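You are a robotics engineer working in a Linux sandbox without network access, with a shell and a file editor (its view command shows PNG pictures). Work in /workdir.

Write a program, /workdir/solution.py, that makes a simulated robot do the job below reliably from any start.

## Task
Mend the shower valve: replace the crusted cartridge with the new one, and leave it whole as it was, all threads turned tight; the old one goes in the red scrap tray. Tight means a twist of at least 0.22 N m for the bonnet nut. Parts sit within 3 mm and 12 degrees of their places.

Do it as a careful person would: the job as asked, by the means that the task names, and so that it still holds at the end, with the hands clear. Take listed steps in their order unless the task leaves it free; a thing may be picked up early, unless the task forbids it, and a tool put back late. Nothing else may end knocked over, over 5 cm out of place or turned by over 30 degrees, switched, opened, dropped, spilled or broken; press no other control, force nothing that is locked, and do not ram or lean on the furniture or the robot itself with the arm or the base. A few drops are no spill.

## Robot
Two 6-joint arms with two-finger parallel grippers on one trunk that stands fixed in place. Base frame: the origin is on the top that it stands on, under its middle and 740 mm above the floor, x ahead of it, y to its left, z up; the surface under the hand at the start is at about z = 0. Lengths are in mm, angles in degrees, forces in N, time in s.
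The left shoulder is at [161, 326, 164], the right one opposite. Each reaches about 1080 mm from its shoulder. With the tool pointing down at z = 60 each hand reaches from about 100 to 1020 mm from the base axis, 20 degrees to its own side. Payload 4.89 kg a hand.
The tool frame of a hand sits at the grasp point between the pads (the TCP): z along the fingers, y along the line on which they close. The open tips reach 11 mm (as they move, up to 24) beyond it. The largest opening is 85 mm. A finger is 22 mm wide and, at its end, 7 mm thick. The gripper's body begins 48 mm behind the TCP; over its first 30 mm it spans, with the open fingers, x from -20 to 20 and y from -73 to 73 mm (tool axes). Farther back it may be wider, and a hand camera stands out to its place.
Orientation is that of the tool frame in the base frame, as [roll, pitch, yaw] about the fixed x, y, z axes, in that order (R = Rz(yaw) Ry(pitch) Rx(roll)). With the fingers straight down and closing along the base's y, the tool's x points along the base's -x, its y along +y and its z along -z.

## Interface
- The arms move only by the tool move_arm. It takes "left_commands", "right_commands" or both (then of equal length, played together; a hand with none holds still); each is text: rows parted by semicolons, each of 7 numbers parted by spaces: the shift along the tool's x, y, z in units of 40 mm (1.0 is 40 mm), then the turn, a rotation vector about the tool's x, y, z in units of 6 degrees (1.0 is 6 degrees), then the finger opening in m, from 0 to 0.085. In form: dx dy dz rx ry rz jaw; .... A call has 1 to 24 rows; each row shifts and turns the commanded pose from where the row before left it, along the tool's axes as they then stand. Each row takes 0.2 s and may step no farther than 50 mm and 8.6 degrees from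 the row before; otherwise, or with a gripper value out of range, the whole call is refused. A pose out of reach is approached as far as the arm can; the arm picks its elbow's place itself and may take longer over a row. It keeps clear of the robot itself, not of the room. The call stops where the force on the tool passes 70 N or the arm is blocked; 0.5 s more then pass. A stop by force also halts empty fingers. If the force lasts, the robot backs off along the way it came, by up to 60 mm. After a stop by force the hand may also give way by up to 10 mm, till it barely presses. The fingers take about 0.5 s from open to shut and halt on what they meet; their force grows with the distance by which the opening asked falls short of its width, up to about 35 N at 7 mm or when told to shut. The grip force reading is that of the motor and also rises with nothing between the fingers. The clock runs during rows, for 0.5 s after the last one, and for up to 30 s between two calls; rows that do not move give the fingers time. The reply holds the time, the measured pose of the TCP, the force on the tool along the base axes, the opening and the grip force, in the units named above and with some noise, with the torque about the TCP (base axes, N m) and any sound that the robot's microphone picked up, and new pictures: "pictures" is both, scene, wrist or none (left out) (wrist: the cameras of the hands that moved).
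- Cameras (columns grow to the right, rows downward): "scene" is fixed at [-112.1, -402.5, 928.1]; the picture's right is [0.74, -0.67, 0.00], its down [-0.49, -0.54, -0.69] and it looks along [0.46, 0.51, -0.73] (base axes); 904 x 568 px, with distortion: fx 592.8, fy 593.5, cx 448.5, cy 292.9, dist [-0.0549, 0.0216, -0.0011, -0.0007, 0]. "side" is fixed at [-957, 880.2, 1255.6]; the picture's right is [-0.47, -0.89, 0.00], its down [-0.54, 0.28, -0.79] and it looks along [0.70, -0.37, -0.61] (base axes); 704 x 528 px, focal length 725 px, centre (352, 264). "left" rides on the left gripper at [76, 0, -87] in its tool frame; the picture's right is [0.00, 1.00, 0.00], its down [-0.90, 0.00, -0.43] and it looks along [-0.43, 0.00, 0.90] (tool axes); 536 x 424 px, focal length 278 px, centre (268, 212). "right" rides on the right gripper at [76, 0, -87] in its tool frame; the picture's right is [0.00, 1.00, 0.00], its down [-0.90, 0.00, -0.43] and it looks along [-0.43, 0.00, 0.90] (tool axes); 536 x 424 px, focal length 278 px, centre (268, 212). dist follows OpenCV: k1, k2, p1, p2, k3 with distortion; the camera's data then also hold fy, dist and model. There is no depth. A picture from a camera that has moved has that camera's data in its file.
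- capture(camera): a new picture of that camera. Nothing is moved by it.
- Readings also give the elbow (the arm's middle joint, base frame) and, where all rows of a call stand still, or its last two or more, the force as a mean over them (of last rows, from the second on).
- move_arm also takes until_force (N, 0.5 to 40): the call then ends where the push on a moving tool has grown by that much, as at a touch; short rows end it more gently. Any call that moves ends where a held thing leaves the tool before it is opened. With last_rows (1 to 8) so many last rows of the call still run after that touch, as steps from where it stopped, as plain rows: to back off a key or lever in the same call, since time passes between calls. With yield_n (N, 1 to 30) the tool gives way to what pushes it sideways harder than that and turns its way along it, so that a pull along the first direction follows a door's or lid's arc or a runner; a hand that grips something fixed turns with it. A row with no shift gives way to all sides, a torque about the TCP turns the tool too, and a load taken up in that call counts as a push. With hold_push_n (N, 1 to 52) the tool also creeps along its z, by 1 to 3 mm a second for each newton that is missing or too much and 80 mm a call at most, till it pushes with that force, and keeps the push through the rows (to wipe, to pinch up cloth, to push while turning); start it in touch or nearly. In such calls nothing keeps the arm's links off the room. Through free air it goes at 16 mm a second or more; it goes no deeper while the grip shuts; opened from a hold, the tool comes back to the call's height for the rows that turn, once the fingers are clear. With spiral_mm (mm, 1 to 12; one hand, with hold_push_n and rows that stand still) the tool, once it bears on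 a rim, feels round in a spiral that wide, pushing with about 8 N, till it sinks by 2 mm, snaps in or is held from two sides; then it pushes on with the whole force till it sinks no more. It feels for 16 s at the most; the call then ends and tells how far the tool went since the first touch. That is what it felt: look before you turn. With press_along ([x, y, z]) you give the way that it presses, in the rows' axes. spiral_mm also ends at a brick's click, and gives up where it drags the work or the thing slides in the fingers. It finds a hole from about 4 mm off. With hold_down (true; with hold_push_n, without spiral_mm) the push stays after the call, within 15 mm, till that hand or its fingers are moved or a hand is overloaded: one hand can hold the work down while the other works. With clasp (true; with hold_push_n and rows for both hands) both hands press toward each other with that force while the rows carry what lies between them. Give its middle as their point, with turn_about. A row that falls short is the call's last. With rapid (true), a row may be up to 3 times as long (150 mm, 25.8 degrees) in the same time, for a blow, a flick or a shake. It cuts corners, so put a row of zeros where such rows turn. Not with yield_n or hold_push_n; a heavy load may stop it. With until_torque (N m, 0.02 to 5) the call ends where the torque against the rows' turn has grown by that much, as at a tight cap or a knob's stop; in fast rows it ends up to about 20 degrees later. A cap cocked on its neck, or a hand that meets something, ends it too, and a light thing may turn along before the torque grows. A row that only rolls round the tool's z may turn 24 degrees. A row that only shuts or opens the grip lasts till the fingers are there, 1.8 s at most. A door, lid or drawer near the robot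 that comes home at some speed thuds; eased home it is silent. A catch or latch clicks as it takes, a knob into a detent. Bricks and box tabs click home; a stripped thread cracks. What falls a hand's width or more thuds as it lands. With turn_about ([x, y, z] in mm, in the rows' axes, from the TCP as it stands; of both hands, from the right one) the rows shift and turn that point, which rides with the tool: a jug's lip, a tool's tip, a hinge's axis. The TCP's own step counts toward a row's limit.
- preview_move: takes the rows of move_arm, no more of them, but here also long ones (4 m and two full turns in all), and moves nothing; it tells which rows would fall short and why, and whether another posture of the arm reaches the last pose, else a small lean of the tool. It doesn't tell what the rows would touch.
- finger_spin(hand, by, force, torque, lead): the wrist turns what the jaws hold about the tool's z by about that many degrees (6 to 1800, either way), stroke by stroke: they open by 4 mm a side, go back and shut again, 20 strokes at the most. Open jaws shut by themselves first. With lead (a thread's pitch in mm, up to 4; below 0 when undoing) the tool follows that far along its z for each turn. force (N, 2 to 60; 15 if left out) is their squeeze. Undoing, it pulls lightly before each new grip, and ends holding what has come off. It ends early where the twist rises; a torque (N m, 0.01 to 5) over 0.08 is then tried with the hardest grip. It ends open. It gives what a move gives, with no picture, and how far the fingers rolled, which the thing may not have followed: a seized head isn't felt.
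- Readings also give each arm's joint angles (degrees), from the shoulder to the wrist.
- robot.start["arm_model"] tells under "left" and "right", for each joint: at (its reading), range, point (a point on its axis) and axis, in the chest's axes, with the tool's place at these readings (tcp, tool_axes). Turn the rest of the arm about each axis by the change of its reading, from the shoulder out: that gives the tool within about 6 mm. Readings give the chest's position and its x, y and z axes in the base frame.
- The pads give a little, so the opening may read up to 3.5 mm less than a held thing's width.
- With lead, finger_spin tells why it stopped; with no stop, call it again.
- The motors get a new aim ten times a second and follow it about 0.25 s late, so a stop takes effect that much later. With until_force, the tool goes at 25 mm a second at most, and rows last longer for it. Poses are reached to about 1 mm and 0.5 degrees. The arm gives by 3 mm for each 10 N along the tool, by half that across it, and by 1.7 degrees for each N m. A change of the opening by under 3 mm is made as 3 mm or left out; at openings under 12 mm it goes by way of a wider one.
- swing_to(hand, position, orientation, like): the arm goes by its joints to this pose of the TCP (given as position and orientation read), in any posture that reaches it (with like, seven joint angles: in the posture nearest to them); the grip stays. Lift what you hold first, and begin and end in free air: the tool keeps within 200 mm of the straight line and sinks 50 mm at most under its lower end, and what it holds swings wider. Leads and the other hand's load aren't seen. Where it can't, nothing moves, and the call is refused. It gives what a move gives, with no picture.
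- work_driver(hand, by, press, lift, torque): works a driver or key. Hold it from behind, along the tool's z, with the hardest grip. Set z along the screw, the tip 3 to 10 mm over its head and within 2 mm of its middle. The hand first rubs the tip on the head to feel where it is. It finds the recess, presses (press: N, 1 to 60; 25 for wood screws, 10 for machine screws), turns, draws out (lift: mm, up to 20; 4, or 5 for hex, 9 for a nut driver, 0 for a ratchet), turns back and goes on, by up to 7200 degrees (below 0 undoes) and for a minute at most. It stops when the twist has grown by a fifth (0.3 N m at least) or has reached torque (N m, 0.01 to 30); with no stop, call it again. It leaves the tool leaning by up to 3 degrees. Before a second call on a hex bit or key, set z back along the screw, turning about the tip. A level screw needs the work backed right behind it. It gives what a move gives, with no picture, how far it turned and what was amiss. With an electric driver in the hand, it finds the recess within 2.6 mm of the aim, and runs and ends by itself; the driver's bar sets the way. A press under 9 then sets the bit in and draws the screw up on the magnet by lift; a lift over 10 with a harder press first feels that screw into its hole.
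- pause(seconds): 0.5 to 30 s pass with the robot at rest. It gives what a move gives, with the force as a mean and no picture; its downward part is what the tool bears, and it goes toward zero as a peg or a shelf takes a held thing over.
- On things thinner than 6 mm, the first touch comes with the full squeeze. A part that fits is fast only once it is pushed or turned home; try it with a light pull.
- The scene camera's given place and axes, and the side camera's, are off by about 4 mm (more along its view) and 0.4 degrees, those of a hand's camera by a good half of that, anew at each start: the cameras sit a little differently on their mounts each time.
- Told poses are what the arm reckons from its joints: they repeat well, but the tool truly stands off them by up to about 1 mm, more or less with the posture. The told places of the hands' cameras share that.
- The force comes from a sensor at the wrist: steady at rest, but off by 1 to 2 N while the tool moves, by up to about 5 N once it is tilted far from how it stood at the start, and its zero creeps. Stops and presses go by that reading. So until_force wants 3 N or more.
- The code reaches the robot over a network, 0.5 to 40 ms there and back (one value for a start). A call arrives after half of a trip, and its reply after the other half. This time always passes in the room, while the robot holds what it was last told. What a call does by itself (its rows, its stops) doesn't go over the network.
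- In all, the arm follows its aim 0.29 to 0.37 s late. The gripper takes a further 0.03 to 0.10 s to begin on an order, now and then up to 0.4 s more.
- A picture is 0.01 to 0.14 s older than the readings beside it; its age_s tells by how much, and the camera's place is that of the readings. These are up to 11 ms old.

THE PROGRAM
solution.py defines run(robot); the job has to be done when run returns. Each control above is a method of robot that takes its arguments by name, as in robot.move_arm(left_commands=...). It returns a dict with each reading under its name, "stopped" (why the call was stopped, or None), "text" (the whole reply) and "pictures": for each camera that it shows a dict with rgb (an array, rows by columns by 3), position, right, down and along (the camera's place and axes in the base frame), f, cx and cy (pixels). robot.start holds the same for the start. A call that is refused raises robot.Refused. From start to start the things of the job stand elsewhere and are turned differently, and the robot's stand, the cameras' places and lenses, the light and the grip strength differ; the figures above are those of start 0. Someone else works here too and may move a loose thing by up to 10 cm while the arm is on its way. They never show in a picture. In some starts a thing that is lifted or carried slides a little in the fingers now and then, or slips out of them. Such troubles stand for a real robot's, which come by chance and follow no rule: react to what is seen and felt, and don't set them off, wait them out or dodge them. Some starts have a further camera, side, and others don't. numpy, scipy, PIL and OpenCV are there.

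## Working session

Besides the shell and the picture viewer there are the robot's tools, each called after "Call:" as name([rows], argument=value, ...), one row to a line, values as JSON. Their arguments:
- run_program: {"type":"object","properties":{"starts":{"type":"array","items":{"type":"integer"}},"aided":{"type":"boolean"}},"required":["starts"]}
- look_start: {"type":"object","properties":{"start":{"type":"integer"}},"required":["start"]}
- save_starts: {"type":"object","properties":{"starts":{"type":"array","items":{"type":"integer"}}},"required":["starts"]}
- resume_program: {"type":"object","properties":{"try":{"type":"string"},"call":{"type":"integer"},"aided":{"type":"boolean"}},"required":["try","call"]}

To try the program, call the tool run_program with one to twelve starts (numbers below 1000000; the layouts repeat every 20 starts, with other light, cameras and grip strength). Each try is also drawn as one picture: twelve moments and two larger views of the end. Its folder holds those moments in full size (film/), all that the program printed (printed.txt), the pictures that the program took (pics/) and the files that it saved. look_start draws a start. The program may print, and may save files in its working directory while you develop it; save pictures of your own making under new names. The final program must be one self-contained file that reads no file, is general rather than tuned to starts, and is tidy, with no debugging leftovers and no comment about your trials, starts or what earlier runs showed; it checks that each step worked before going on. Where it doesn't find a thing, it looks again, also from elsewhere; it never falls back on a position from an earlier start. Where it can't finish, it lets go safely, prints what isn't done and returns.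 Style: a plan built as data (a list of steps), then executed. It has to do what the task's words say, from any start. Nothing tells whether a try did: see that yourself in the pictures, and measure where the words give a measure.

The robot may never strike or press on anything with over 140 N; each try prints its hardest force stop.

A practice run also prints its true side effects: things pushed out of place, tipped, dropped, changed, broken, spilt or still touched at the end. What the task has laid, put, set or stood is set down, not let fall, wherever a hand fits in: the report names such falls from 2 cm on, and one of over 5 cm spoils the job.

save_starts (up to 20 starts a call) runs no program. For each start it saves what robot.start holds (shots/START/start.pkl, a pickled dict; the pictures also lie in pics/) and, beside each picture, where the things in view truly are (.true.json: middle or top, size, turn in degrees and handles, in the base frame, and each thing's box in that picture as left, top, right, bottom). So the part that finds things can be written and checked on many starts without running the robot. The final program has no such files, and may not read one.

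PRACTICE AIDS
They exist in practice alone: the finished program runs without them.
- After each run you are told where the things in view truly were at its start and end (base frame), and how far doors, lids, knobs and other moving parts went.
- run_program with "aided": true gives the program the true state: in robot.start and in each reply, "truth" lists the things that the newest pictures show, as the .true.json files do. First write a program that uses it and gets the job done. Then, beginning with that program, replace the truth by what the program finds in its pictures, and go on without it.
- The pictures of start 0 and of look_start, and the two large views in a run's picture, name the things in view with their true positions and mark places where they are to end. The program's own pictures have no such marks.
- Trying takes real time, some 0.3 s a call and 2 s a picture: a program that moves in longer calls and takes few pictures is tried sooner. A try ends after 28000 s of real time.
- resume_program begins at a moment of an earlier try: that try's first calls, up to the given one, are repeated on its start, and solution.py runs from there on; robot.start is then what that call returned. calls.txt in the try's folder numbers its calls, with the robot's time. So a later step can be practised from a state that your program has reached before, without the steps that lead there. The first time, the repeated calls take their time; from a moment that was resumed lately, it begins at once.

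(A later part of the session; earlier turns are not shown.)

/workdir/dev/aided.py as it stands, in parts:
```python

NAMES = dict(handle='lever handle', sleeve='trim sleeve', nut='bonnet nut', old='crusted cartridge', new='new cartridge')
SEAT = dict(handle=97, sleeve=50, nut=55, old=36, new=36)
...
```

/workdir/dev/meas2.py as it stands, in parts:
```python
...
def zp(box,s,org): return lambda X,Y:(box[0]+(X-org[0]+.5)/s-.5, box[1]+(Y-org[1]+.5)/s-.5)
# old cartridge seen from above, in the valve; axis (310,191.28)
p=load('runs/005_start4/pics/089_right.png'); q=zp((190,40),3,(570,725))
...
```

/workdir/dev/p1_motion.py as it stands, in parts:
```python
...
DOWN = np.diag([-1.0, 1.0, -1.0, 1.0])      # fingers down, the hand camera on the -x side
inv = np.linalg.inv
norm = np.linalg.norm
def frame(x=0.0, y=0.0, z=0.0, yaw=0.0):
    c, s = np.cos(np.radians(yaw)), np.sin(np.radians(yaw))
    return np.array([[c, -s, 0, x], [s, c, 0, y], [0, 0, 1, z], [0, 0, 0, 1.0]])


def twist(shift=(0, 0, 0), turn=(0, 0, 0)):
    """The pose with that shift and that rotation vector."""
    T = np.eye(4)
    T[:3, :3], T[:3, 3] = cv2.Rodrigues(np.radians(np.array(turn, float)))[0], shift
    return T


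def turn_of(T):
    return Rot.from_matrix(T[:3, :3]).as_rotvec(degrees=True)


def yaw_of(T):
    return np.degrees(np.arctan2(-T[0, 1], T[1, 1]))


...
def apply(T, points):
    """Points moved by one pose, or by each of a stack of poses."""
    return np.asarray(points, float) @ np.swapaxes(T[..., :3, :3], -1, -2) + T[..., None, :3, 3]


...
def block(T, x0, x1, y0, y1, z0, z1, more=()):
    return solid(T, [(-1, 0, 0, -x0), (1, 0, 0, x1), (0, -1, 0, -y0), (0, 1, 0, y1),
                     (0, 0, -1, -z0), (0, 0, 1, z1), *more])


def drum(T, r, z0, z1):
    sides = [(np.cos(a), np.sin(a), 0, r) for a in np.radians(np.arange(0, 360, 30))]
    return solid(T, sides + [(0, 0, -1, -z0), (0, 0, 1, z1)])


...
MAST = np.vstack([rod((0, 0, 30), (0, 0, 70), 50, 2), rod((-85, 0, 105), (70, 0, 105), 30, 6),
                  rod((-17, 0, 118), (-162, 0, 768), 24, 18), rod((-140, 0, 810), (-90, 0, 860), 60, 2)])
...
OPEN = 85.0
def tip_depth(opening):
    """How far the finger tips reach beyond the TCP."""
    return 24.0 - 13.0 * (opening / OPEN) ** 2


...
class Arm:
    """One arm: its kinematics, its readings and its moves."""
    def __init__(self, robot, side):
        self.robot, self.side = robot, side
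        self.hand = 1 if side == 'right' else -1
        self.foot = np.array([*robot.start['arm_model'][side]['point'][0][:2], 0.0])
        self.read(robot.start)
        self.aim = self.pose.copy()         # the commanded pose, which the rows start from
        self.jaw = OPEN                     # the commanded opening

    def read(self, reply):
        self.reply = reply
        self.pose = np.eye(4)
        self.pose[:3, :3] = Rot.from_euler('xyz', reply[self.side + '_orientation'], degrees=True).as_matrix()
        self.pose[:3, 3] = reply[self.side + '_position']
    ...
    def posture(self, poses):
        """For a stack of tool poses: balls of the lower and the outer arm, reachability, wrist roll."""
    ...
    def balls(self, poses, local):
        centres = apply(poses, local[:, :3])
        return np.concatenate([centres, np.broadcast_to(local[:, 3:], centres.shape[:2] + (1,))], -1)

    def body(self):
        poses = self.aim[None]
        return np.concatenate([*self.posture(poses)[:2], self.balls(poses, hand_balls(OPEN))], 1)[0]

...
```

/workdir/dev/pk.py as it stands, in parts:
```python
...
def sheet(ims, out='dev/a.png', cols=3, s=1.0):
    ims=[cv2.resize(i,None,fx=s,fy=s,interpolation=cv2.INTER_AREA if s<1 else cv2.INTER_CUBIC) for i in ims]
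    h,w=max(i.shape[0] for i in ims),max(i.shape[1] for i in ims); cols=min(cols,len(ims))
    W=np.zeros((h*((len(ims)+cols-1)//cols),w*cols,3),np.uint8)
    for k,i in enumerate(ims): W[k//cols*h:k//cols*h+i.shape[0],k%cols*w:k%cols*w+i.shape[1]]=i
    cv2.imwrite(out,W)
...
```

```bash
cd /workdir && cat > dev/p2_vision.py <<'EOF'


# ---------------------------------------------------------------------------------------------
# Shapes of the things. Each stands on its origin; levers, keys and notches point along -x.
# ---------------------------------------------------------------------------------------------

GREEN, OTHER, BRASS, BLUE, RED, WOOD, DARK, WHITE, EDGE, CHROME, ANY = 0, 1, 2, 3, 4, 5, 6, 7, 8, -1, -2
EDGE_BINS = 8


def turned(profile, colours, at=np.eye(4), sides=36):
    """A convex piece from its profile of (radius, z), with a colour for each band."""
    a = (np.arange(sides) + 0.5) * 2 * np.pi / sides
    ring = np.c_[np.cos(a), np.sin(a)] / np.cos(np.pi / sides)
    return np.array([apply(at, np.c_[r * ring, np.full(sides, z)]) for r, z in profile]), colours


def rounded(r, z0, z1, colour, at=np.eye(4), sides=36):
    return turned([(0, z0), (r, z0), (r, z1), (0, z1)], [colour] * 3, at, sides)


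def prism(lower, upper, colour):
    """A convex piece between two polygons that run anticlockwise as seen from the upper one."""
    lower, upper = np.array(lower, float), np.array(upper, float)
    return np.array([0 * lower + lower.mean(0), lower, upper, 0 * upper + upper.mean(0)]), [colour] * 3


def bar(x0, x1, y0, y1, z0, z1, colour):
    return prism(*([(x0, y0, z), (x1, y0, z), (x1, y1, z), (x0, y1, z)] for z in (z0, z1)), colour)


def hidden_by(shape, points, eye, inset=0.25):
    """Which points the convex solid hides from the eye."""
    room = shape[1] - inset - points @ shape[0].T
    rate = (eye - points) @ shape[0].T
    t = room / np.where(abs(rate) < 1e-9, 1e-9, rate)
    return np.where(rate < 0, t, 0).max(1).clip(0) < np.where(rate >= 0, t, 1).min(1).clip(None, 1)


class Shape:
    """Samples of the faces and edges of convex pieces, and what a camera sees of them."""

    def __init__(self, pieces, spacing=3.0, ground=GREEN):
        self.spacing, self.ground, self.hulls = spacing, ground, []
        faces, edges = [], []
        for rings, colours in pieces:
            low, high = rings[:-1], rings[1:]
            low2, high2 = np.roll(low, -1, 1), np.roll(high, -1, 1)
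            normals = np.cross(high2 - low, high - low2) / 2
            areas = norm(normals, axis=2)
            normals /= areas[..., None]
            planes = np.c_[normals.reshape(-1, 3), (normals * low).sum(2).ravel()]
            planes = planes[np.unique(planes.round(2) + 0.0, axis=0, return_index=True)[1]]
            self.hulls.append((planes[:, :3], planes[:, 3]))
            for i, j in np.ndindex(areas.shape):
                a, b, c, d = low[i, j], low2[i, j], high[i, j], high2[i, j]
                across, along = self.steps(max(norm(b - a), norm(d - c)), 1.5), self.steps(norm(c - a), 1.5)
                for u, v in itertools.product(across, along):
                    share = 2 * ((1 - v) * norm(b - a) + v * norm(d - c)) / (norm(b - a) + norm(d - c))
                    faces.append([*(1 - v) * (a + u * (b - a)) + v * (c + u * (d - c)), *normals[i, j], colours[i],
                                  share * areas[i, j] / len(across) / len(along)])
                for end, other in ((c, (i, j - 1)), (b, (i - 1, j)))[:2 if i else 1]:
                    steps = self.steps(norm(end - a), 1)
                    edges += [[*a + t * (end - a), *(end - a) / len(steps), *normals[i, j], *normals[other],
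                               colours[i], colours[other[0]]] for t in steps]
        self.faces, self.edges = np.array(faces), np.array(edges)
        self.corners = np.unique(np.vstack([rings.reshape(-1, 3) for rings, _ in pieces]).round(2), axis=0)

    def steps(self, length, scale):
        n = int(np.ceil(length / self.spacing / scale))
        return (np.arange(n) + 0.5) / n

    def shown(self, points, eye):
        return ~np.any([hidden_by(hull, points, eye) for hull in self.hulls], 0)

    @staticmethod
    def looks(colours, normals, rays, up):
        """Chrome that mirrors the bench looks green; chrome that mirrors the room does not."""
        mirrored = (2 * (normals * rays).sum(1)[:, None] * normals - rays) @ up
        return np.where(colours == CHROME, np.where(mirrored > 0.05, OTHER, ANY), colours).astype(int)

    def contour(self, pose, eye):
        """The visible edges: points, steps along them, the colours on both sides, outward directions."""
        eye, up = apply(inv(pose), [eye])[0], pose[2, :3]
        points, steps, n1, n2, (c1, c2) = *np.split(self.edges[:, :12], 4, 1), self.edges[:, 12:].T
        rays = (eye - points) / norm(eye - points, axis=1)[:, None]
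        front1, front2 = (n1 * rays).sum(1) > 0, (n2 * rays).sum(1) > 0
        c1, c2 = (np.where(front, self.looks(c, n, rays, up), ANY) for front, c, n in ((front1, c1, n1), (front2, c2, n2)))
        crease = front1 & front2 & (((n1 * n2).sum(1) < 0.87) | (self.edges[:, 12] != self.edges[:, 13]))
        keep = np.flatnonzero(((front1 != front2) | crease) & ((c1 != ANY) | (c2 != ANY)))
        keep = keep[self.shown(points[keep], eye)]
        points, steps, rays = points[keep], steps[keep], rays[keep]
        outward = np.cross(steps, rays)
        lengths = norm(outward, axis=1)
        outward *= (np.sign((outward * (n1 + n2)[keep]).sum(1)) / np.maximum(lengths, 1e-6))[:, None]
        beside = points + self.spacing * outward
        outline = ~crease[keep] & self.shown(beside + 2 * (points - eye), eye)
        weights = lengths * np.where(crease[keep] & (c1 == c2)[keep], 0.35, 1)
        return apply(pose, points), steps @ pose[:3, :3].T, weights, apply(pose, beside), outline

    def surface(self, pose, eye):
        """The visible face samples: points, colours and apparent areas."""
        eye = apply(inv(pose), [eye])[0]
        points, normals, (colours, areas) = self.faces[:, :3], self.faces[:, 3:6], self.faces[:, 6:].T
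        rays = (eye - points) / norm(eye - points, axis=1)[:, None]
        colours, areas = self.looks(colours, normals, rays, pose[2, :3]), areas * (normals * rays).sum(1)
        keep = np.flatnonzero((areas > 0) & (colours != ANY))
        keep = keep[::1 + len(keep) // 400]
        keep = keep[self.shown(points[keep], eye)]
        return apply(pose, points[keep]), colours[keep], areas[keep]


def cartridge(body, band, stem):
    return Shape([
        turned([(0, 0), (15.5, 0), (17.5, 2), (17.5, 12), (17.5, 44.5), (16, 46), (0, 46)], [body, body, band, body, body, body]),
        turned([(0, 45), (10.5, 45), (10.5, 60.5), (9, 62), (0, 62)], [body] * 4, sides=24),
        turned([(0, 61), (4.5, 61), (4.5, 80.5), (3, 82), (0, 82)], [stem] * 4, sides=4),
        bar(-21.5, -16, -4, 4, 22, 38, band)])


SHAPES = {
    'handle': Shape([
        turned([(0, 0), (7, 0), (18, 0), (18, 29), (15, 32), (0, 32)], [DARK] + [CHROME] * 4),
        prism(*([(-74, -5.5, z), (-15, -8, z), (-15, 8, z), (-74, 5.5, z)] for z in (20, 28)), CHROME),
        turned([(3, 32.1), (0, 32.1001)], [BLUE], frame(y=-5), 12),
        turned([(3, 32.1), (0, 32.1001)], [RED], frame(y=5), 12)]),
    'sleeve': Shape([turned([(0, 0), (28, 0), (30, 0), (30, 40), (22, 43), (12, 44), (0, 44)],
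                            [ANY, CHROME, CHROME, CHROME, CHROME, ANY])]),
    'nut': Shape([turned([(0, 0), (22.5, 0), (26.3, 0), (26.3, 30.5), (24.8, 32), (11.5, 32), (0, 32)],
                         [ANY, BRASS, BRASS, BRASS, BRASS, ANY])]),
    'old cartridge': cartridge(OTHER, DARK, ANY),
    'new cartridge': cartridge(WHITE, BLUE, BRASS),
    'valve': Shape([bar(-85, 85, -120, 120, 0, 12, WOOD), turned([(60, 50), (32, 50.001), (0, 50.002)], [DARK, ANY], sides=72)], 6),
    'tray': Shape([bar(-65, 65, -80, 80, 0, 30, RED)], 6),
    'leaflet': Shape([prism(*([(0, y, 0), (150, y, 265), (193, y, 0)] for y in (-210, 210)), OTHER)], 16),
}


# ---------------------------------------------------------------------------------------------
# Pictures of the hand cameras, and the fitting of shapes to them
# ---------------------------------------------------------------------------------------------

def ramp(values, low, high):
    return np.clip((values - low) / (high - low), 0, 1)


def sample(image, uv, interpolation=cv2.INTER_LINEAR):
    uv = np.asarray(uv, np.float32)
    return cv2.remap(image, uv[..., 0], uv[..., 1], interpolation, borderMode=cv2.BORDER_REPLICATE)


class View:
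    """A picture of a hand camera, with a map for each colour and each direction of edges."""

    def __init__(self, arm, picture, robot_balls):
        self.arm, self.tool = arm, arm.pose.copy()
        self.f, self.centre = picture['f'], np.array([picture['cx'], picture['cy']]) - 0.5
        rgb = picture['rgb'].astype(np.float32)
        self.tones = cv2.GaussianBlur(np.sqrt(rgb + 4), (0, 0), 0.7)
        self.open = np.zeros(rgb.shape[:2], np.uint8)
        self.open[3:-3, 3:-3] = 1
        self.mask_robot(robot_balls, arm.width)
        self.maps = np.array(self.colour_maps(rgb) + self.edge_maps(), np.float32)

    @property
    def camera(self):
        return self.tool @ self.arm.mount

    @property
    def eye(self):
        return self.camera[:3, 3]

    def project(self, points, camera=None):
        local = apply(inv(self.camera if camera is None else camera), points)
        return local[..., :2] / np.maximum(local[..., 2:], 1) * self.f + self.centre

    def pixels(self, uv):
        h, w = self.open.shape
        return np.rint(uv[..., 1].clip(0, h - 1)).astype(int), np.rint(uv[..., 0].clip(0, w - 1)).astype(int)

    def sees(self, points):
        return self.open[self.pixels(self.project(points))] > 0

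    def mask_robot(self, balls, opening):
        half, tip = opening / 2, tip_depth(opening)
        outlines = []
        for s in (-1, 1):
            for corners in ([(-0.7, tip + 1), (8, tip + 1), (-0.7, tip - 40), (14, tip - 30)],
                            [(-0.7, tip - 38), (14, tip - 22), (48 - half * 0.35, -45), (55 - half * 0.35, -85), (8 - half, -85), (8 - half, -48)]):
                outlines.append(apply(self.tool, [(x, s * (half + y), z) for y, z in corners for x in (-12, 13)]))
        around = np.array(list(itertools.product((-1, 0, 1), repeat=3)), float)
        around = around[around.any(1)] / norm(around[around.any(1)], axis=1)[:, None]
        depth = apply(inv(self.camera), balls[:, :3])[:, 2]
        outlines += [ball[:3] + 1.1 * ball[3] * around for ball in balls[depth > balls[:, 3] * 1.2 + 10]]
        for points in outlines:
            cv2.fillConvexPoly(self.open, cv2.convexHull(self.project(points).clip(-3000, 3000).astype(np.int32)), 0)

    def colour_maps(self, rgb):
        r, g, b = np.moveaxis(np.log(cv2.GaussianBlur(rgb, (0, 0), 0.8) + 6), 2, 0)
        warm, cool = r - g, b - g
        greenish = (warm < -0.08) & (cool < -0.08) & (self.open > 0)
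        bench = [np.median(c[greenish]) for c in (warm, cool, g)] if greenish.sum() > 3000 else (-0.25, -0.25, 4.7)
        warm, cool, light = warm - bench[0], cool - bench[1], g - bench[2]
        green = ramp(np.maximum(warm, cool), 0.17, 0.08) * ramp(cool, -0.45, -0.25)
        brass = ramp(warm - cool, 0.4, 0.8) * ramp(cool, -0.1, -0.4)
        blue = ramp(cool - warm, 0.2, 0.5)
        red = ramp(warm, 0.7, 1.0) * ramp(cool, -0.1, 0.1)
        wood = ramp(warm, 0.3, 0.42) * ramp(warm, 0.95, 0.75) * ramp(cool, 0.1, 0)
        dark = ramp(light, -0.2, -0.6) * (1 - green) * (1 - red)
        white = (1 - green) * ramp(abs(warm - cool), 0.4, 0.2) * ramp(light, -0.8, -0.4)
        return [green, 1 - green, brass, blue, red, wood, dark, white]

    def edge_maps(self):
        gx, gy = (cv2.Sobel(self.tones, cv2.CV_32F, *order, scale=1 / 8) for order in ((1, 0), (0, 1)))
        xx, xy, yy = (gx * gx).sum(2), (gx * gy).sum(2), (gy * gy).sum(2)
        maps = []
        for a in np.arange(EDGE_BINS) * np.pi / EDGE_BINS:
            across = (np.sin(a) ** 2 * xx - 2 * np.sin(a) * np.cos(a) * xy + np.cos(a) ** 2 * yy).clip(0)
            response = ramp(np.sqrt(across), 0.12, 0.45) * (across / (xx + yy + 1e-6)) ** 5
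            maps.append(cv2.GaussianBlur(cv2.dilate(response.astype(np.float32), np.ones((3, 3))), (0, 0), 0.8))
        return maps

    def directions(self, points, steps):
        along = self.project(points + 0.1 * steps) - self.project(points)
        return along / np.maximum(norm(along, axis=1), 1e-9)[:, None]

    def find_edges(self, points, steps, reach):
        """The picture's edges nearest to the given ones: places, normals and how distinct they are."""
        uv, along = self.project(points), self.directions(points, steps)
        across = along[:, ::-1] * (1, -1)
        offsets = np.arange(-reach - 0.75, reach + 0.76, 0.25)
        lines = uv[:, None] + offsets[:, None] * across[:, None]
        profile = sum(sample(self.tones, lines + k * along[:, None], cv2.INTER_CUBIC) for k in (-1.5, 0, 1.5)) / 3
        slope, offsets = norm(profile[:, 4:] - profile[:, :-4], axis=2), offsets[2:-2]
        a, b, c = slope[:, :-2], slope[:, 1:-1], slope[:, 2:]
        merit = ((b >= a) & (b > c)) * np.sqrt(b) * np.exp(-0.7 * (offsets[1:-1] / reach) ** 2)
        i, k = np.arange(len(uv)), merit.argmax(1)
        offset = offsets[k + 1] + 0.125 * (a - c)[i, k] / np.minimum((a - 2 * b + c)[i, k], -1e-6)
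        trust = ramp(b[i, k], 0.12, 0.5) * (merit[i, k] > 0) * self.open[self.pixels(uv)]
        return uv + np.where(trust > 0, offset, 0)[:, None] * across, across, trust


def unblocked(points, eye, blockers):
    return ~np.any([np.zeros(len(points), bool)] + [hidden_by(shape, points, eye, 0) for shape in blockers], 0)


def match(shape, pose, views, shifts=np.zeros((1, 3)), blockers=(), on_bench=True):
    """How well the views show the shape at the pose (0 to 1), for each of the shifts."""
    total, count = np.zeros((3, len(shifts))), np.full((3, len(shifts)), 1e-9)
    whole = np.full((3, 1), 1e-9)
    for view in views:
        points, steps, lengths, beside, outline = shape.contour(pose, view.eye)
        along = view.directions(points, steps)
        bins = np.rint(np.arctan2(along[:, 1], along[:, 0]) / np.pi * EDGE_BINS).astype(int) % EDGE_BINS
        patches, colours, areas = shape.surface(pose, view.eye)
        areas = areas / np.sqrt(np.bincount(colours, areas)[colours])
        groups = [(points, EDGE + bins, lengths), (patches, colours, areas),
                  (beside[outline], np.full(outline.sum(), shape.ground), lengths[outline])]
        for k, (probes, channels, weights) in enumerate(groups):
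            rows, columns = view.pixels(view.project(probes + shifts[:, None]))
            seen = view.open[rows, columns] * (weights * unblocked(probes, view.eye, blockers))
            total[k] += (view.maps[channels, rows, columns] * seen).sum(1)
            count[k] += seen.sum(1)
            whole[k] += weights.sum() / len(views)
    edges, colour, ground = total / np.maximum(count, 0.45 * whole)
    return np.sqrt(edges * colour * (ground if on_bench else 1))


def fit(shape, pose, views, spread, pivot, blockers=(), reaches=(6, 4, 2.5, 1.5), calibrate=False):
    """The pose that lays the shape's edges on those of the views.

    spread tells how far it may be from the given one, along and about the axes of the frame pivot.
    With calibrate, the mount of the camera is corrected along with it.
    """
    arm, mount, back = views[0].arm, views[0].arm.mount, inv(pivot)
    spread = np.array([*spread, *((3, 3, 3, 0.5, 0.5, 0.5) if calibrate else ())], float)
    x = np.zeros(len(spread))

    def move(x):
        return pivot @ twist(x[:3], x[3:6]) @ back

    def mounted(x):
        return mount @ twist(x[6:9], x[9:]) if calibrate else mount

    for reach in reaches:
        pairs = []
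        for view in views:
            points, steps, lengths, _, _ = shape.contour(move(x) @ pose, view.eye)
            keep = view.sees(points) & unblocked(points, view.eye, blockers)
            if keep.any():
                places, normals, trust = view.find_edges(points[keep], steps[keep], reach)
                pairs.append((view, apply(inv(move(x)), points[keep]), places, normals, trust * lengths[keep] / shape.spacing))
        if not pairs:
            break

        def errors(x):
            return np.concatenate([((view.project(apply(move(x), points), view.tool @ mounted(x)) - places) * normals).sum(1)
                                   for view, points, places, normals, _ in pairs])

        for _ in range(4):
            e = errors(x)
            slopes = np.array([errors(x + 0.01 * d) - e for d in np.eye(len(x))]) / 0.01
            weights = np.concatenate([pair[4] for pair in pairs]) / (1 + (3 * e / reach) ** 2) / (0.5 * reach) ** 2
            x = x - np.linalg.solve((slopes * weights) @ slopes.T + np.diag(spread ** -2), (slopes * weights) @ e + x / spread ** 2)
        arm.mount = mounted(x)
    return move(x) @ pose
EOF
python3 - <<'EOF'
s=open('/workdir/dev/p1_motion.py').read()
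s=s.replace("""        self.jaw = OPEN                     # the commanded opening
""","""        self.jaw = OPEN                     # the commanded opening
        picture = robot.start['pictures'][side]
        camera = np.eye(4)
        camera[:3] = np.transpose([picture[key] for key in ('right', 'down', 'along', 'position')])
        self.mount = inv(self.pose) @ camera    # the hand camera in the tool frame
""")
open('/workdir/dev/p1_motion.py','w').write(s)
EOF
cat > dev/h.py <<'EOF'
import pickle, glob, sys, time, re
exec(open('/workdir/dev/p1_motion.py').read()+open('/workdir/dev/p2_vision.py').read())
sys.path.insert(0,'/workdir/dev'); from pk import ld, sheet, lab
np.set_printoptions(precision=2, suppress=True, linewidth=170)
class Rb: pass
TN={'handle':'lever handle','sleeve':'trim sleeve','nut':'bonnet nut','old cartridge':'crusted cartridge','new cartridge':'new cartridge'}
def setup(run):
    r=Rb(); r.start=pickle.load(open('/workdir/shots/%d/start.pkl'%(int(re.search(r'start(\d+)',run).group(1))%20),'rb'))
    L,R=Arm(r,'left'),Arm(r,'right')
    h=np.radians(45); R.aim=frame(60 + 190 * np.cos(h) - 134 * np.sin(h), -420 + 190 * np.sin(h) + 134 * np.cos(h), 680, 45) @ DOWN
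    for A in (L,R):
        A.mount=np.eye(4); a=np.array([-0.429,0,0.903]); a/=norm(a); A.mount[:3,:3]=np.array([[0,1,0],[-a[2],0,a[0]],a]).T; A.mount[:3,3]=[76,0,-87]
    return L,R
def mk(L,R,d):
    L.read({'left_position':d['p'],'left_orientation':d['o'],'left_ft_force':[0,0,0],'left_torque':[0,0,0],'left_gripper_width':d['w']}); L.aim=L.pose
    v=View(L,dict(rgb=d['bgr'][:,:,::-1],f=d['f'],cx=d['cx'],cy=d['cy']),np.vstack([MAST,R.body(),L.posture(L.pose[None])[0][0]])); v.d=d; return v
def load(run,*tags):
    out=[]
    for f in sorted(glob.glob(run+'/v*.pkl')):
        d=pickle.load(open(f,'rb'))
        if any(d['tag'].startswith(t) for t in tags): out.append(ld(f))
    return out
def tru(d,n):
    t={t['name']:t for t in d['truth']}
    if n=='valve':
        c=t['trim sleeve']['centre']; return frame(c[0],c[1])
    if n=='tray': t=t['red scrap tray']; return frame(*t['top'][:2],0,t['yaw']+90)
    if n=='leaflet': t=t['leaflet']; return frame(*t['centre'][:2],0,t['yaw']+90)@frame(-96)
    t=t[TN[n]]; return frame(*t['centre'][:2], t['centre'][2]-{'handle':16,'sleeve':22,'nut':16}.get(n,41), t['yaw']+90) @ frame({'handle':28,'sleeve':0,'nut':0}.get(n,2))
def draw(v,items,s=1,mask=True,crop=None):
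    im=v.d['bgr'].copy()
    if mask: im[v.open==0]=im[v.open==0]//2+np.uint8([60,0,60])
    im=cv2.resize(im,None,fx=s,fy=s,interpolation=cv2.INTER_CUBIC)
    for n,T in items:
        P=(SHAPES[n] if isinstance(n,str) else n).contour(T,v.eye)[0]
        for u in (v.project(P)+.5)*s-.5:
            if 0<=u[0]<im.shape[1]-1 and 0<=u[1]<im.shape[0]-1: im[int(round(u[1])),int(round(u[0]))]=(255,0,255) if s<2 else (255,255,0)
    if crop: im=im[crop[1]*s:crop[3]*s,crop[0]*s:crop[2]*s]
    return lab(im,v.d['file'][-17:-4]+' '+v.d['tag'])
RUNS=sorted(glob.glob('/workdir/runs/011_*')+glob.glob('/workdir/runs/019_*')+glob.glob('/workdir/runs/020_*'))
EOF
cat > dev/t1.py <<'EOF'
exec(open('dev/h.py').read())
run='/workdir/runs/020_start18'; L,R=setup(run)
D=load(run,'survey','calib','held'); ims=[]
for d in [D[i] for i in (0,2,4,6,10,13)]:
    t=time.time(); v=mk(L,R,d); print(time.time()-t)
    it=[]
    for n in SHAPES:
        try: it.append((n,tru(d,n)))
        except KeyError: pass
    ims.append(draw(v,it))
    t=time.time(); print([(n,match(SHAPES[n],T,[v]).round(2)[0]) for n,T in it], time.time()-t)
sheet(ims,cols=3)
EOF
python3 dev/t1.py
```

```text
0.06957769393920898
[('handle', np.float64(0.0)), ('sleeve', np.float64(0.08)), ('new cartridge', np.float64(0.25)), ('valve', np.float64(0.0)), ('tray', np.float64(0.24))] 0.007977962493896484
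0.062323808670043945
[('handle', np.float64(0.0)), ('sleeve', np.float64(0.12)), ('new cartridge', np.float64(0.58)), ('valve', np.float64(0.0)), ('tray', np.float64(0.22)), ('leaflet', np.float64(0.94))] 0.008713483810424805
0.05209064483642578
[('handle', np.float64(0.0)), ('sleeve', np.float64(0.11)), ('new cartridge', np.float64(0.0)), ('valve', np.float64(0.0)), ('tray', np.float64(0.11))] 0.00816798210144043
0.049683570861816406
[('handle', np.float64(0.0)), ('sleeve', np.float64(0.17)), ('new cartridge', np.float64(0.58)), ('valve', np.float64(0.0)), ('tray', np.float64(0.26)), ('leaflet', np.float64(0.24))] 0.009234905242919922
0.04488778114318848
[('handle', np.float64(0.0)), ('sleeve', np.float64(0.0)), ('new cartridge', np.float64(0.0)), ('valve', np.float64(0.0)), ('tray', np.float64(0.0)), ('leaflet', np.float64(0.07))] 0.009756326675415039
0.047833919525146484
[('handle', np.float64(0.0)), ('sleeve', np.float64(0.0)), ('nut', np.float64(0.0)), ('old cartridge', np.float64(0.06)), ('new cartridge', np.float64(0.0)), ('valve', np.float64(0.0)), ('tray', np.float64(0.0)), ('leaflet', np.float64(0.03))] 0.013488531112670898
```

View /workdir/dev/a.png

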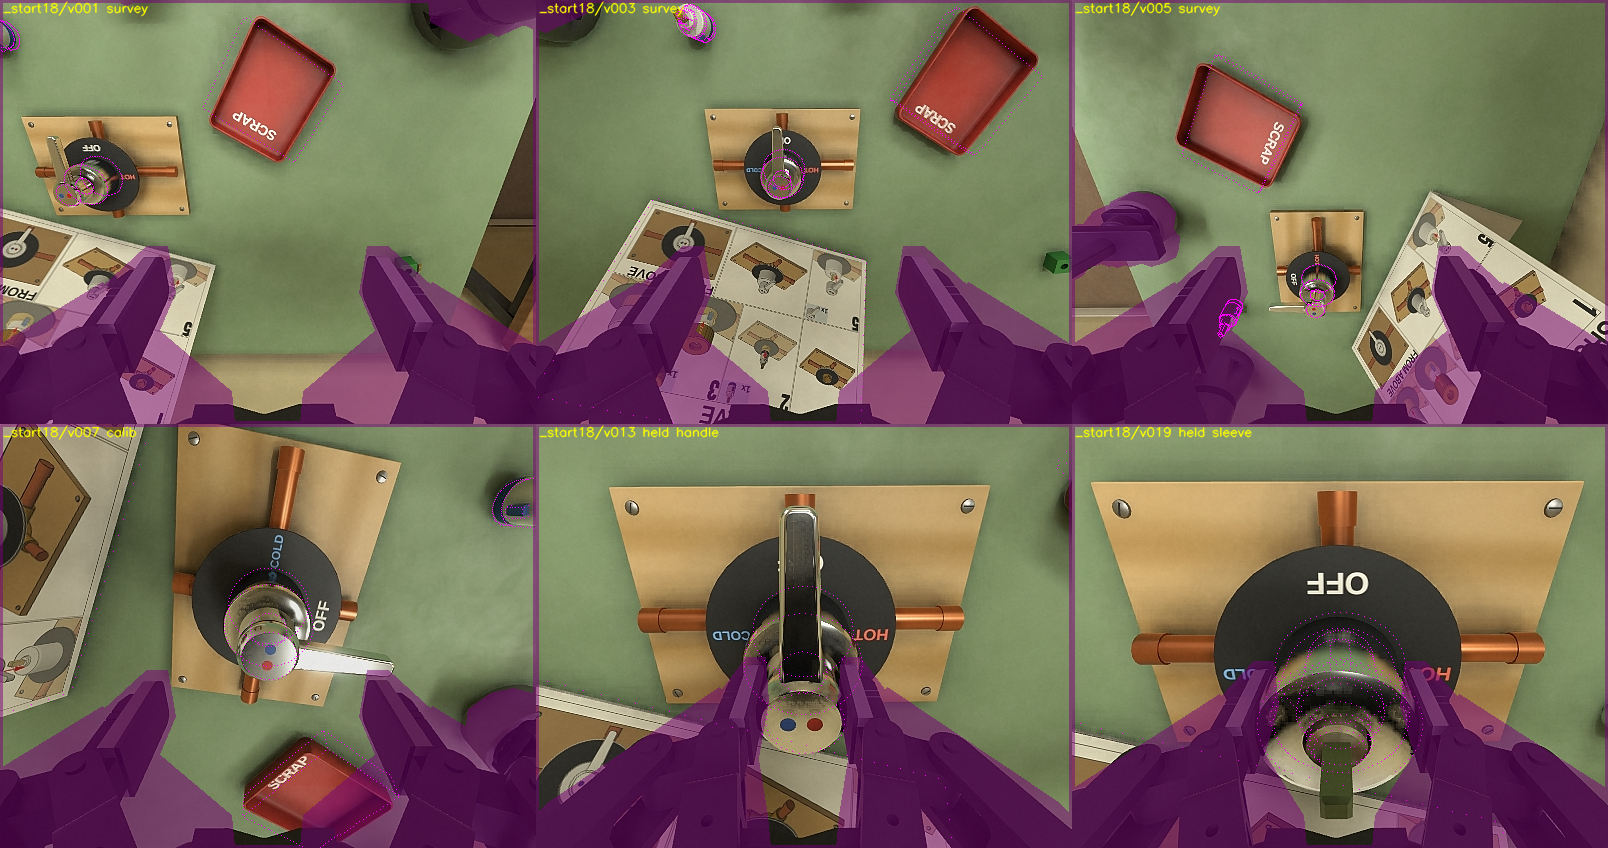

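```bash
cd /workdir && python3 - <<'EOF'
s=open('dev/p2_vision.py').read()
s=s.replace("turned([(3, 32.1), (0, 32.1001)], [BLUE], frame(y=-5), 12)","rounded(3, 30, 32.1, BLUE, frame(y=-5), 12)")
s=s.replace("turned([(3, 32.1), (0, 32.1001)], [RED], frame(y=5), 12)","rounded(3, 30, 32.1, RED, frame(y=5), 12)")
s=s.replace("turned([(60, 50), (32, 50.001), (0, 50.002)], [DARK, ANY], sides=72)]","rounded(60, 46, 50, DARK, sides=72)]")
s=s.replace("bar(-65, 65, -80, 80, 0, 30, RED)","bar(-80, 80, -65, 65, 0, 30, RED)")
s=s.replace("""([(-0.7, tip + 1), (8, tip + 1), (-0.7, tip - 40), (14, tip - 30)],
                            [(-0.7, tip - 38), (14, tip - 22), (48 - half * 0.35, -45), (55 - half * 0.35, -85), (8 - half, -85), (8 - half, -48)]):
                outlines.append(apply(self.tool, [(x, s * (half + y), z) for y, z in corners for x in (-12, 13)]))""",
"""([(-0.5, tip), (8, tip), (-0.5, tip - 38), (14, tip - 22)],
                            [(1, tip - 38), (16, tip - 22), (50 - half * 0.4, -52), (55 - half * 0.4, -85), (14 - half, -85)],
                            [(-half, -60), (20, -60), (20, -85), (-half, -85)]):
                outlines.append(apply(self.tool, [(x, s * (half + y), z) for y, z in corners for x in (-11, 12)]))""")
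open('dev/p2_vision.py','w').write(s)
EOF
cat >> dev/h.py <<'EOF'
def valve_blockers(V): return [drum(V,33,50.5,97),drum(V,20,97,131),block(V,-77,0,-10,10,112,128),block(V,-115,115,-11,11,12,38),block(V,-11,11,-115,115,12,38)]
def calib(run,shape=None):
    L,R=setup(run); D=load(run,'calib'); vs=[mk(L,R,d) for d in D]; V=tru(D[0],'valve')
    V=fit(shape or SHAPES['valve'],V,vs,(5,5,2,.3,.3,3),V,valve_blockers(V),(10,6,4,2.5,1.5,1.5),True)
    return L,R,V,vs
def resid(shape,T,views,blockers=(),reach=2):
    E=[];W=[]
    for v in views:
        p,st,ln,_,_=shape.contour(T,v.eye); k=v.sees(p)&unblocked(p,v.eye,blockers)
        if not k.any(): continue
        q,n,tr=v.find_edges(p[k],st[k],reach); E.append(((v.project(p[k])-q)*n).sum(1)); W.append(np.c_[tr,ln[k]])
    E,W=np.concatenate(E),np.concatenate(W)
    return (W[:,0]*W[:,1]*np.exp(-(E/.6)**2)).sum()/W[:,1].sum()
EOF
cat > dev/t2.py <<'EOF'
exec(open('dev/h.py').read())
for run in RUNS[::3]:
    L0,_=setup(run); t=time.time(); L,R,V,vs=calib(run); m=inv(L0.mount)@L.mount
    print(run[-12:],len(vs),V[:3,3],turn_of(V),'mount',m[:3,3],turn_of(m),'%.2f'%resid(SHAPES['valve'],V,vs,valve_blockers(V)),'%.1fs'%(time.time()-t))
for par in ((60,44,12),(60,46,12),(60,47,12),(60,48,12),(60,49,12),(59.7,47,12),(60.3,47,12),(60,47,11.5),(60,47,12.5)):
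    S=Shape([bar(-85, 85, -120, 120, 0, par[2], WOOD), rounded(par[0], par[1], 50, DARK, sides=72)], 6); o=[]
    for run in RUNS[:6]:
        L,R,V,vs=calib(run,S); o.append([resid(S,V,vs,valve_blockers(V)),V[2,3]])
    print(par,np.mean(o,0).round(3))
EOF
python3 dev/t2.py
```

```text
s/011_start0 4 [209.88 190.13   0.17] [0.06 0.02 0.13] mount [-1.88  1.58  1.23] [-0.17  0.21  0.17] 0.90 0.4s
/019_start10 4 [259.86 139.95   0.23] [ 0.03  0.01 -0.03] mount [1.52 1.36 0.81] [0.11 0.18 0.03] 0.92 0.4s
s/019_start2 4 [310.3   -9.99  -0.61] [ 0.03  0.07 -0.11] mount [-2.99  1.63 -0.99] [-0.08 -0.28 -0.08] 0.88 0.3s
s/019_start6 4 [310.05  90.18   0.29] [ 0.09  0.03 -0.33] mount [ 1.4  -1.5  -0.16] [-0.07  0.14 -0.03] 0.89 0.3s
/020_start13 4 [309.83 189.98   0.04] [ 0.05  0.03 -0.21] mount [-0.08  1.97  0.74] [-0.03 -0.04  0.05] 0.90 0.3s
/020_start16 4 [209.85 140.04  -0.85] [0.05 0.08 0.03] mount [ 1.52  1.09 -2.01] [-0.18 -0.01  0.09] 0.91 0.4s
/020_start19 4 [260.07 -60.     0.41] [0.04 0.06 0.09] mount [0.8  1.32 1.6 ] [ 0.04 -0.07  0.01] 0.92 0.3s
(60, 44, 12) [0.89 0.2 ]
(60, 46, 12) [0.9 0.2]
(60, 47, 12) [0.9 0.2]
(60, 48, 12) [0.91 0.19]
(60, 49, 12) [0.91 0.18]
(59.7, 47, 12) [0.91 0.18]
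(60.3, 47, 12) [0.8  0.22]
(60, 47, 11.5) [0.87 0.33]
(60, 47, 12.5) [0.91 0.07]
```

```bash
cd /workdir && sed -i 's/rounded(60, 46, 50, DARK, sides=72)/rounded(59.9, 48, 50, DARK, sides=72)/; s/bar(-85, 85, -120, 120, 0, 12, WOOD)/bar(-85, 85, -120, 120, 0, 12.2, WOOD)/' dev/p2_vision.py && sed -i 's/(5,5,2,.3,.3,3)/(5,5,.3,.3,.3,3)/' dev/h.py && cat >> dev/h.py <<'EOF'
SH={'handle':'handle','sleeve':'sleeve','nut':'nut','new cartridge':'new','old cartridge':'old'}
def table_views(run,L,R,n):
    D=load(run,'look '+SH[n],'over '+SH[n],'at '+SH[n]); k=[i for i,d in enumerate(D) if d['tag'].startswith('look')]
    if len(k)<2: return []
    D=D[k[-2]:]
    try:
        T=[tru(d,n) for d in D]
    except KeyError: return []
    if norm(T[0][:3,3]-T[-1][:3,3])>2: return []
    return [mk(L,R,d) for d in D]
EOF
cat > dev/t3.py <<'EOF'
exec(open('dev/h.py').read())
run='/workdir/runs/019_start3'; run2='/workdir/runs/020_start14'; ims=[]
L,R,V,vs=calib(run2)
for n in ('new cartridge','nut','sleeve','handle'):
    vs=table_views(run2,L,R,n); T0=tru(vs[0].d,n)
    T=fit(SHAPES[n],T0,vs,(5,5,.3,.3,.3,10),T0); print(n,(inv(T0)@T)[:3,3],turn_of(inv(T0)@T),resid(SHAPES[n],T,vs))
    for v in (vs[0],vs[1],vs[3]):
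        c=v.project(apply(T,[(0,0,40 if 'cart' in n else 22)]))[0].astype(int); c[1]=max(c[1],66)
        ims.append(draw(v,[(n,T)],3,False,(c[0]-68,c[1]-66,c[0]+68,c[1]+74)))
sheet([ims[i] for i in (0,3,6,9,1,4,7,10,2,5,8,11)],cols=4)
EOF
python3 dev/t3.py
```

```text
new cartridge [-0.14 -0.66  1.19] [-0.05 -0.16 -0.12] 0.6865224834146407
nut [ 0.12 -0.2   1.15] [-0.22 -0.12  1.46] 0.43556375946257064
sleeve [0.99 0.37 0.33] [ 0.09  0.17 -1.3 ] 0.3730343764658386
handle [0.89 0.48 0.53] [-0.05 -0.36  0.22] 0.42450258124769796
```

View /workdir/dev/a.png

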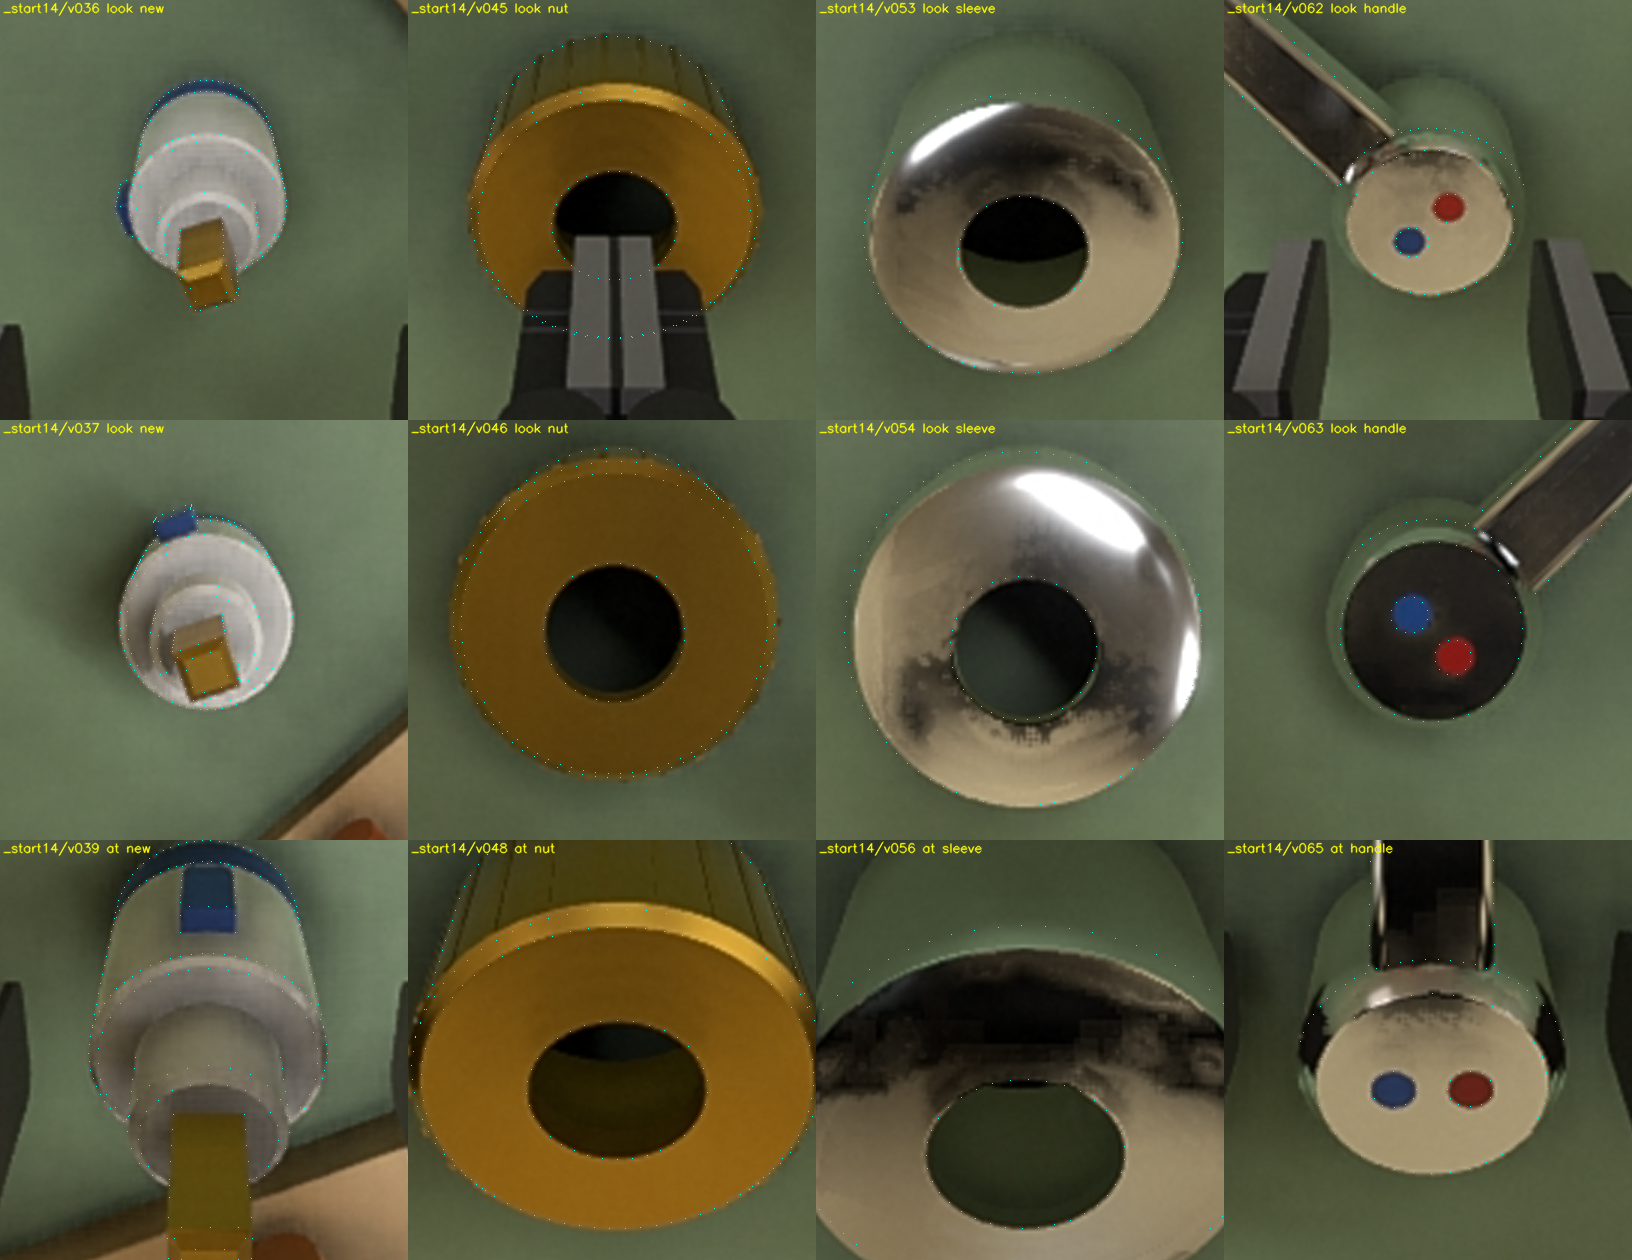

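```bash
cd /workdir && cat > dev/t4.py <<'EOF'
exec(open('dev/h.py').read())
def cart(p):
    return Shape([turned([(0, 0), (p['r']-2, 0), (p['r'], 2), (p['r'], p['zb']), (p['r'], p['z1']-p['c1']), (p['r']-p['c1r'], p['z1']), (0, p['z1'])], [WHITE,WHITE,BLUE,WHITE,WHITE,WHITE]),
        turned([(0, 45), (p['rn'], 45), (p['rn'], p['z2']-p['c2']), (p['rn']-p['c2r'], p['z2']), (0, p['z2'])], [WHITE] * 4, sides=24),
        turned([(0, 61), (p['rs'], 61), (p['rs'], p['z3']-p['c3']), (p['rs']-p['c3r'], p['z3']), (0, p['z3'])], [BRASS] * 4, sides=4),
        bar(-p['kx'], -16, -p['ky'], p['ky'], p['k0'], p['k1'], BLUE)])
def nut(p): return Shape([turned([(0, 0), (22.5, 0), (p['r'], 0), (p['r'], p['z']-p['c']), (p['rt'], p['z']), (p['h'], p['z']), (0, p['z'])],[ANY, BRASS, BRASS, BRASS, BRASS, ANY])])
def slv(p): return Shape([turned([(0, 0), (28, 0), (30, 0), (30, p['z1']-2.5), (p['r1'], p['z1']), (p['h'], p['z2']), (0, p['z2'])],[ANY, CHROME, CHROME, CHROME, CHROME, ANY])])
def hnd(p): return Shape([turned([(0, 0), (7, 0), (p['r'], 0), (p['r'], p['z1']), (p['rt'], p['z']), (0, p['z'])], [DARK] + [CHROME] * 4),
        prism([(-p['l'], -p['w0'], p['b0']), (-15, -p['w1'], p['b1']), (-15, p['w1'], p['b1']), (-p['l'], p['w0'], p['b0'])],[(-p['l'], -p['w0'], p['t0']), (-15, -p['w1'], p['t1']), (-15, p['w1'], p['t1']), (-p['l'], p['w0'], p['t0'])], CHROME),
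        rounded(p['d'], 30, p['z']+.2, BLUE, frame(y=-p['dy']), 12), rounded(p['d'], 30, p['z']+.2, RED, frame(y=p['dy']), 12)])
J={'new cartridge':(cart,dict(r=17.5,zb=12,z1=46.5,c1=1.5,c1r=1.5,rn=10.5,z2=62.5,c2=1.5,c2r=1.5,rs=4.5,z3=82.5,c3=1.5,c3r=1.2,kx=21.5,ky=4,k0=22,k1=38)),
 'nut':(nut,dict(r=26.3,z=32.5,c=2,rt=24.5,h=11)),'sleeve':(slv,dict(z1=41,r1=28.3,h=12,z2=44)),
 'handle':(hnd,dict(r=18,z1=28,rt=15,z=32,l=74,w0=5.5,w1=8,b0=20,b1=20,t0=28,t1=28,d=3,dy=5))}
n=sys.argv[1]; mkS,p=J[n]; data=[]
for run in RUNS:
    L,R,V,vs=calib(run); vs=table_views(run,L,R,n)
    if vs: data.append([vs,tru(vs[0].d,n)])
    if len(data)>=8: break
def refit(S):
    for d in data:
        T=d[1].copy(); T=frame(T[0,3],T[1,3],0,yaw_of(T)); d[1]=fit(S,T,d[0],(5,5,.01,.01,.01,10),T,reaches=(4,2.5,1.5))
def score(p):
    S=mkS(p); return np.mean([resid(S,T,vs) for vs,T in data])
for step in (.8,.5,.3,.2,.1):
    refit(mkS(p)); best=score(p)
    for k in p:
        for s in (step,-step):
            while True:
                q=dict(p); q[k]+=s; c=score(q)
                if c>best+3e-4: p,best=q,c
                else: break
    print(n,step,'%.3f'%best,{k:round(v,2) for k,v in p.items()},flush=True)
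EOF
(python3 dev/t4.py 'new cartridge' | tail -2 &  (python3 dev/t4.py nut | tail -2; python3 dev/t4.py sleeve | tail -2; python3 dev/t4.py handle | tail -2); wait)
```

```text
nut 0.2 0.564 {'r': 26.9, 'z': 32.7, 'c': 2.5, 'rt': 25.0, 'h': 11.2}
nut 0.1 0.591 {'r': 27.0, 'z': 32.8, 'c': 2.5, 'rt': 25.0, 'h': 11.3}
sleeve 0.2 0.527 {'z1': 43.6, 'r1': 28.3, 'h': 11.8, 'z2': 44.7}
sleeve 0.1 0.588 {'z1': 43.7, 'r1': 28.5, 'h': 11.8, 'z2': 44.9}
new cartridge 0.2 0.675 {'r': 17.5, 'zb': 13.8, 'z1': 46.8, 'c1': 0.7, 'c1r': 1.5, 'rn': 10.5, 'z2': 62.3, 'c2': 0.7, 'c2r': 1.5, 'rs': 4.5, 'z3': 83.0, 'c3': 1.5, 'c3r': 1.4, 'kx': 21.0, 'ky': 4, 'k0': 22.1, 'k1': 38.5}
new cartridge 0.1 0.681 {'r': 17.5, 'zb': 13.8, 'z1': 46.8, 'c1': 0.7, 'c1r': 1.5, 'rn': 10.5, 'z2': 62.3, 'c2': 0.7, 'c2r': 1.5, 'rs': 4.4, 'z3': 83.1, 'c3': 1.5, 'c3r': 1.4, 'kx': 21.0, 'ky': 3.9, 'k0': 22.1, 'k1': 38.5}
handle 0.2 0.601 {'r': 17.2, 'z1': 27.2, 'rt': 15, 'z': 33.0, 'l': 67.7, 'w0': 5.5, 'w1': 7.8, 'b0': 20, 'b1': 20, 't0': 28.6, 't1': 28.5, 'd': 2.8, 'dy': 5}
handle 0.1 0.621 {'r': 17.2, 'z1': 27.2, 'rt': 15, 'z': 33.1, 'l': 67.6, 'w0': 5.4, 'w1': 7.7, 'b0': 20, 'b1': 20, 't0': 28.6, 't1': 28.6, 'd': 2.8, 'dy': 5}
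```

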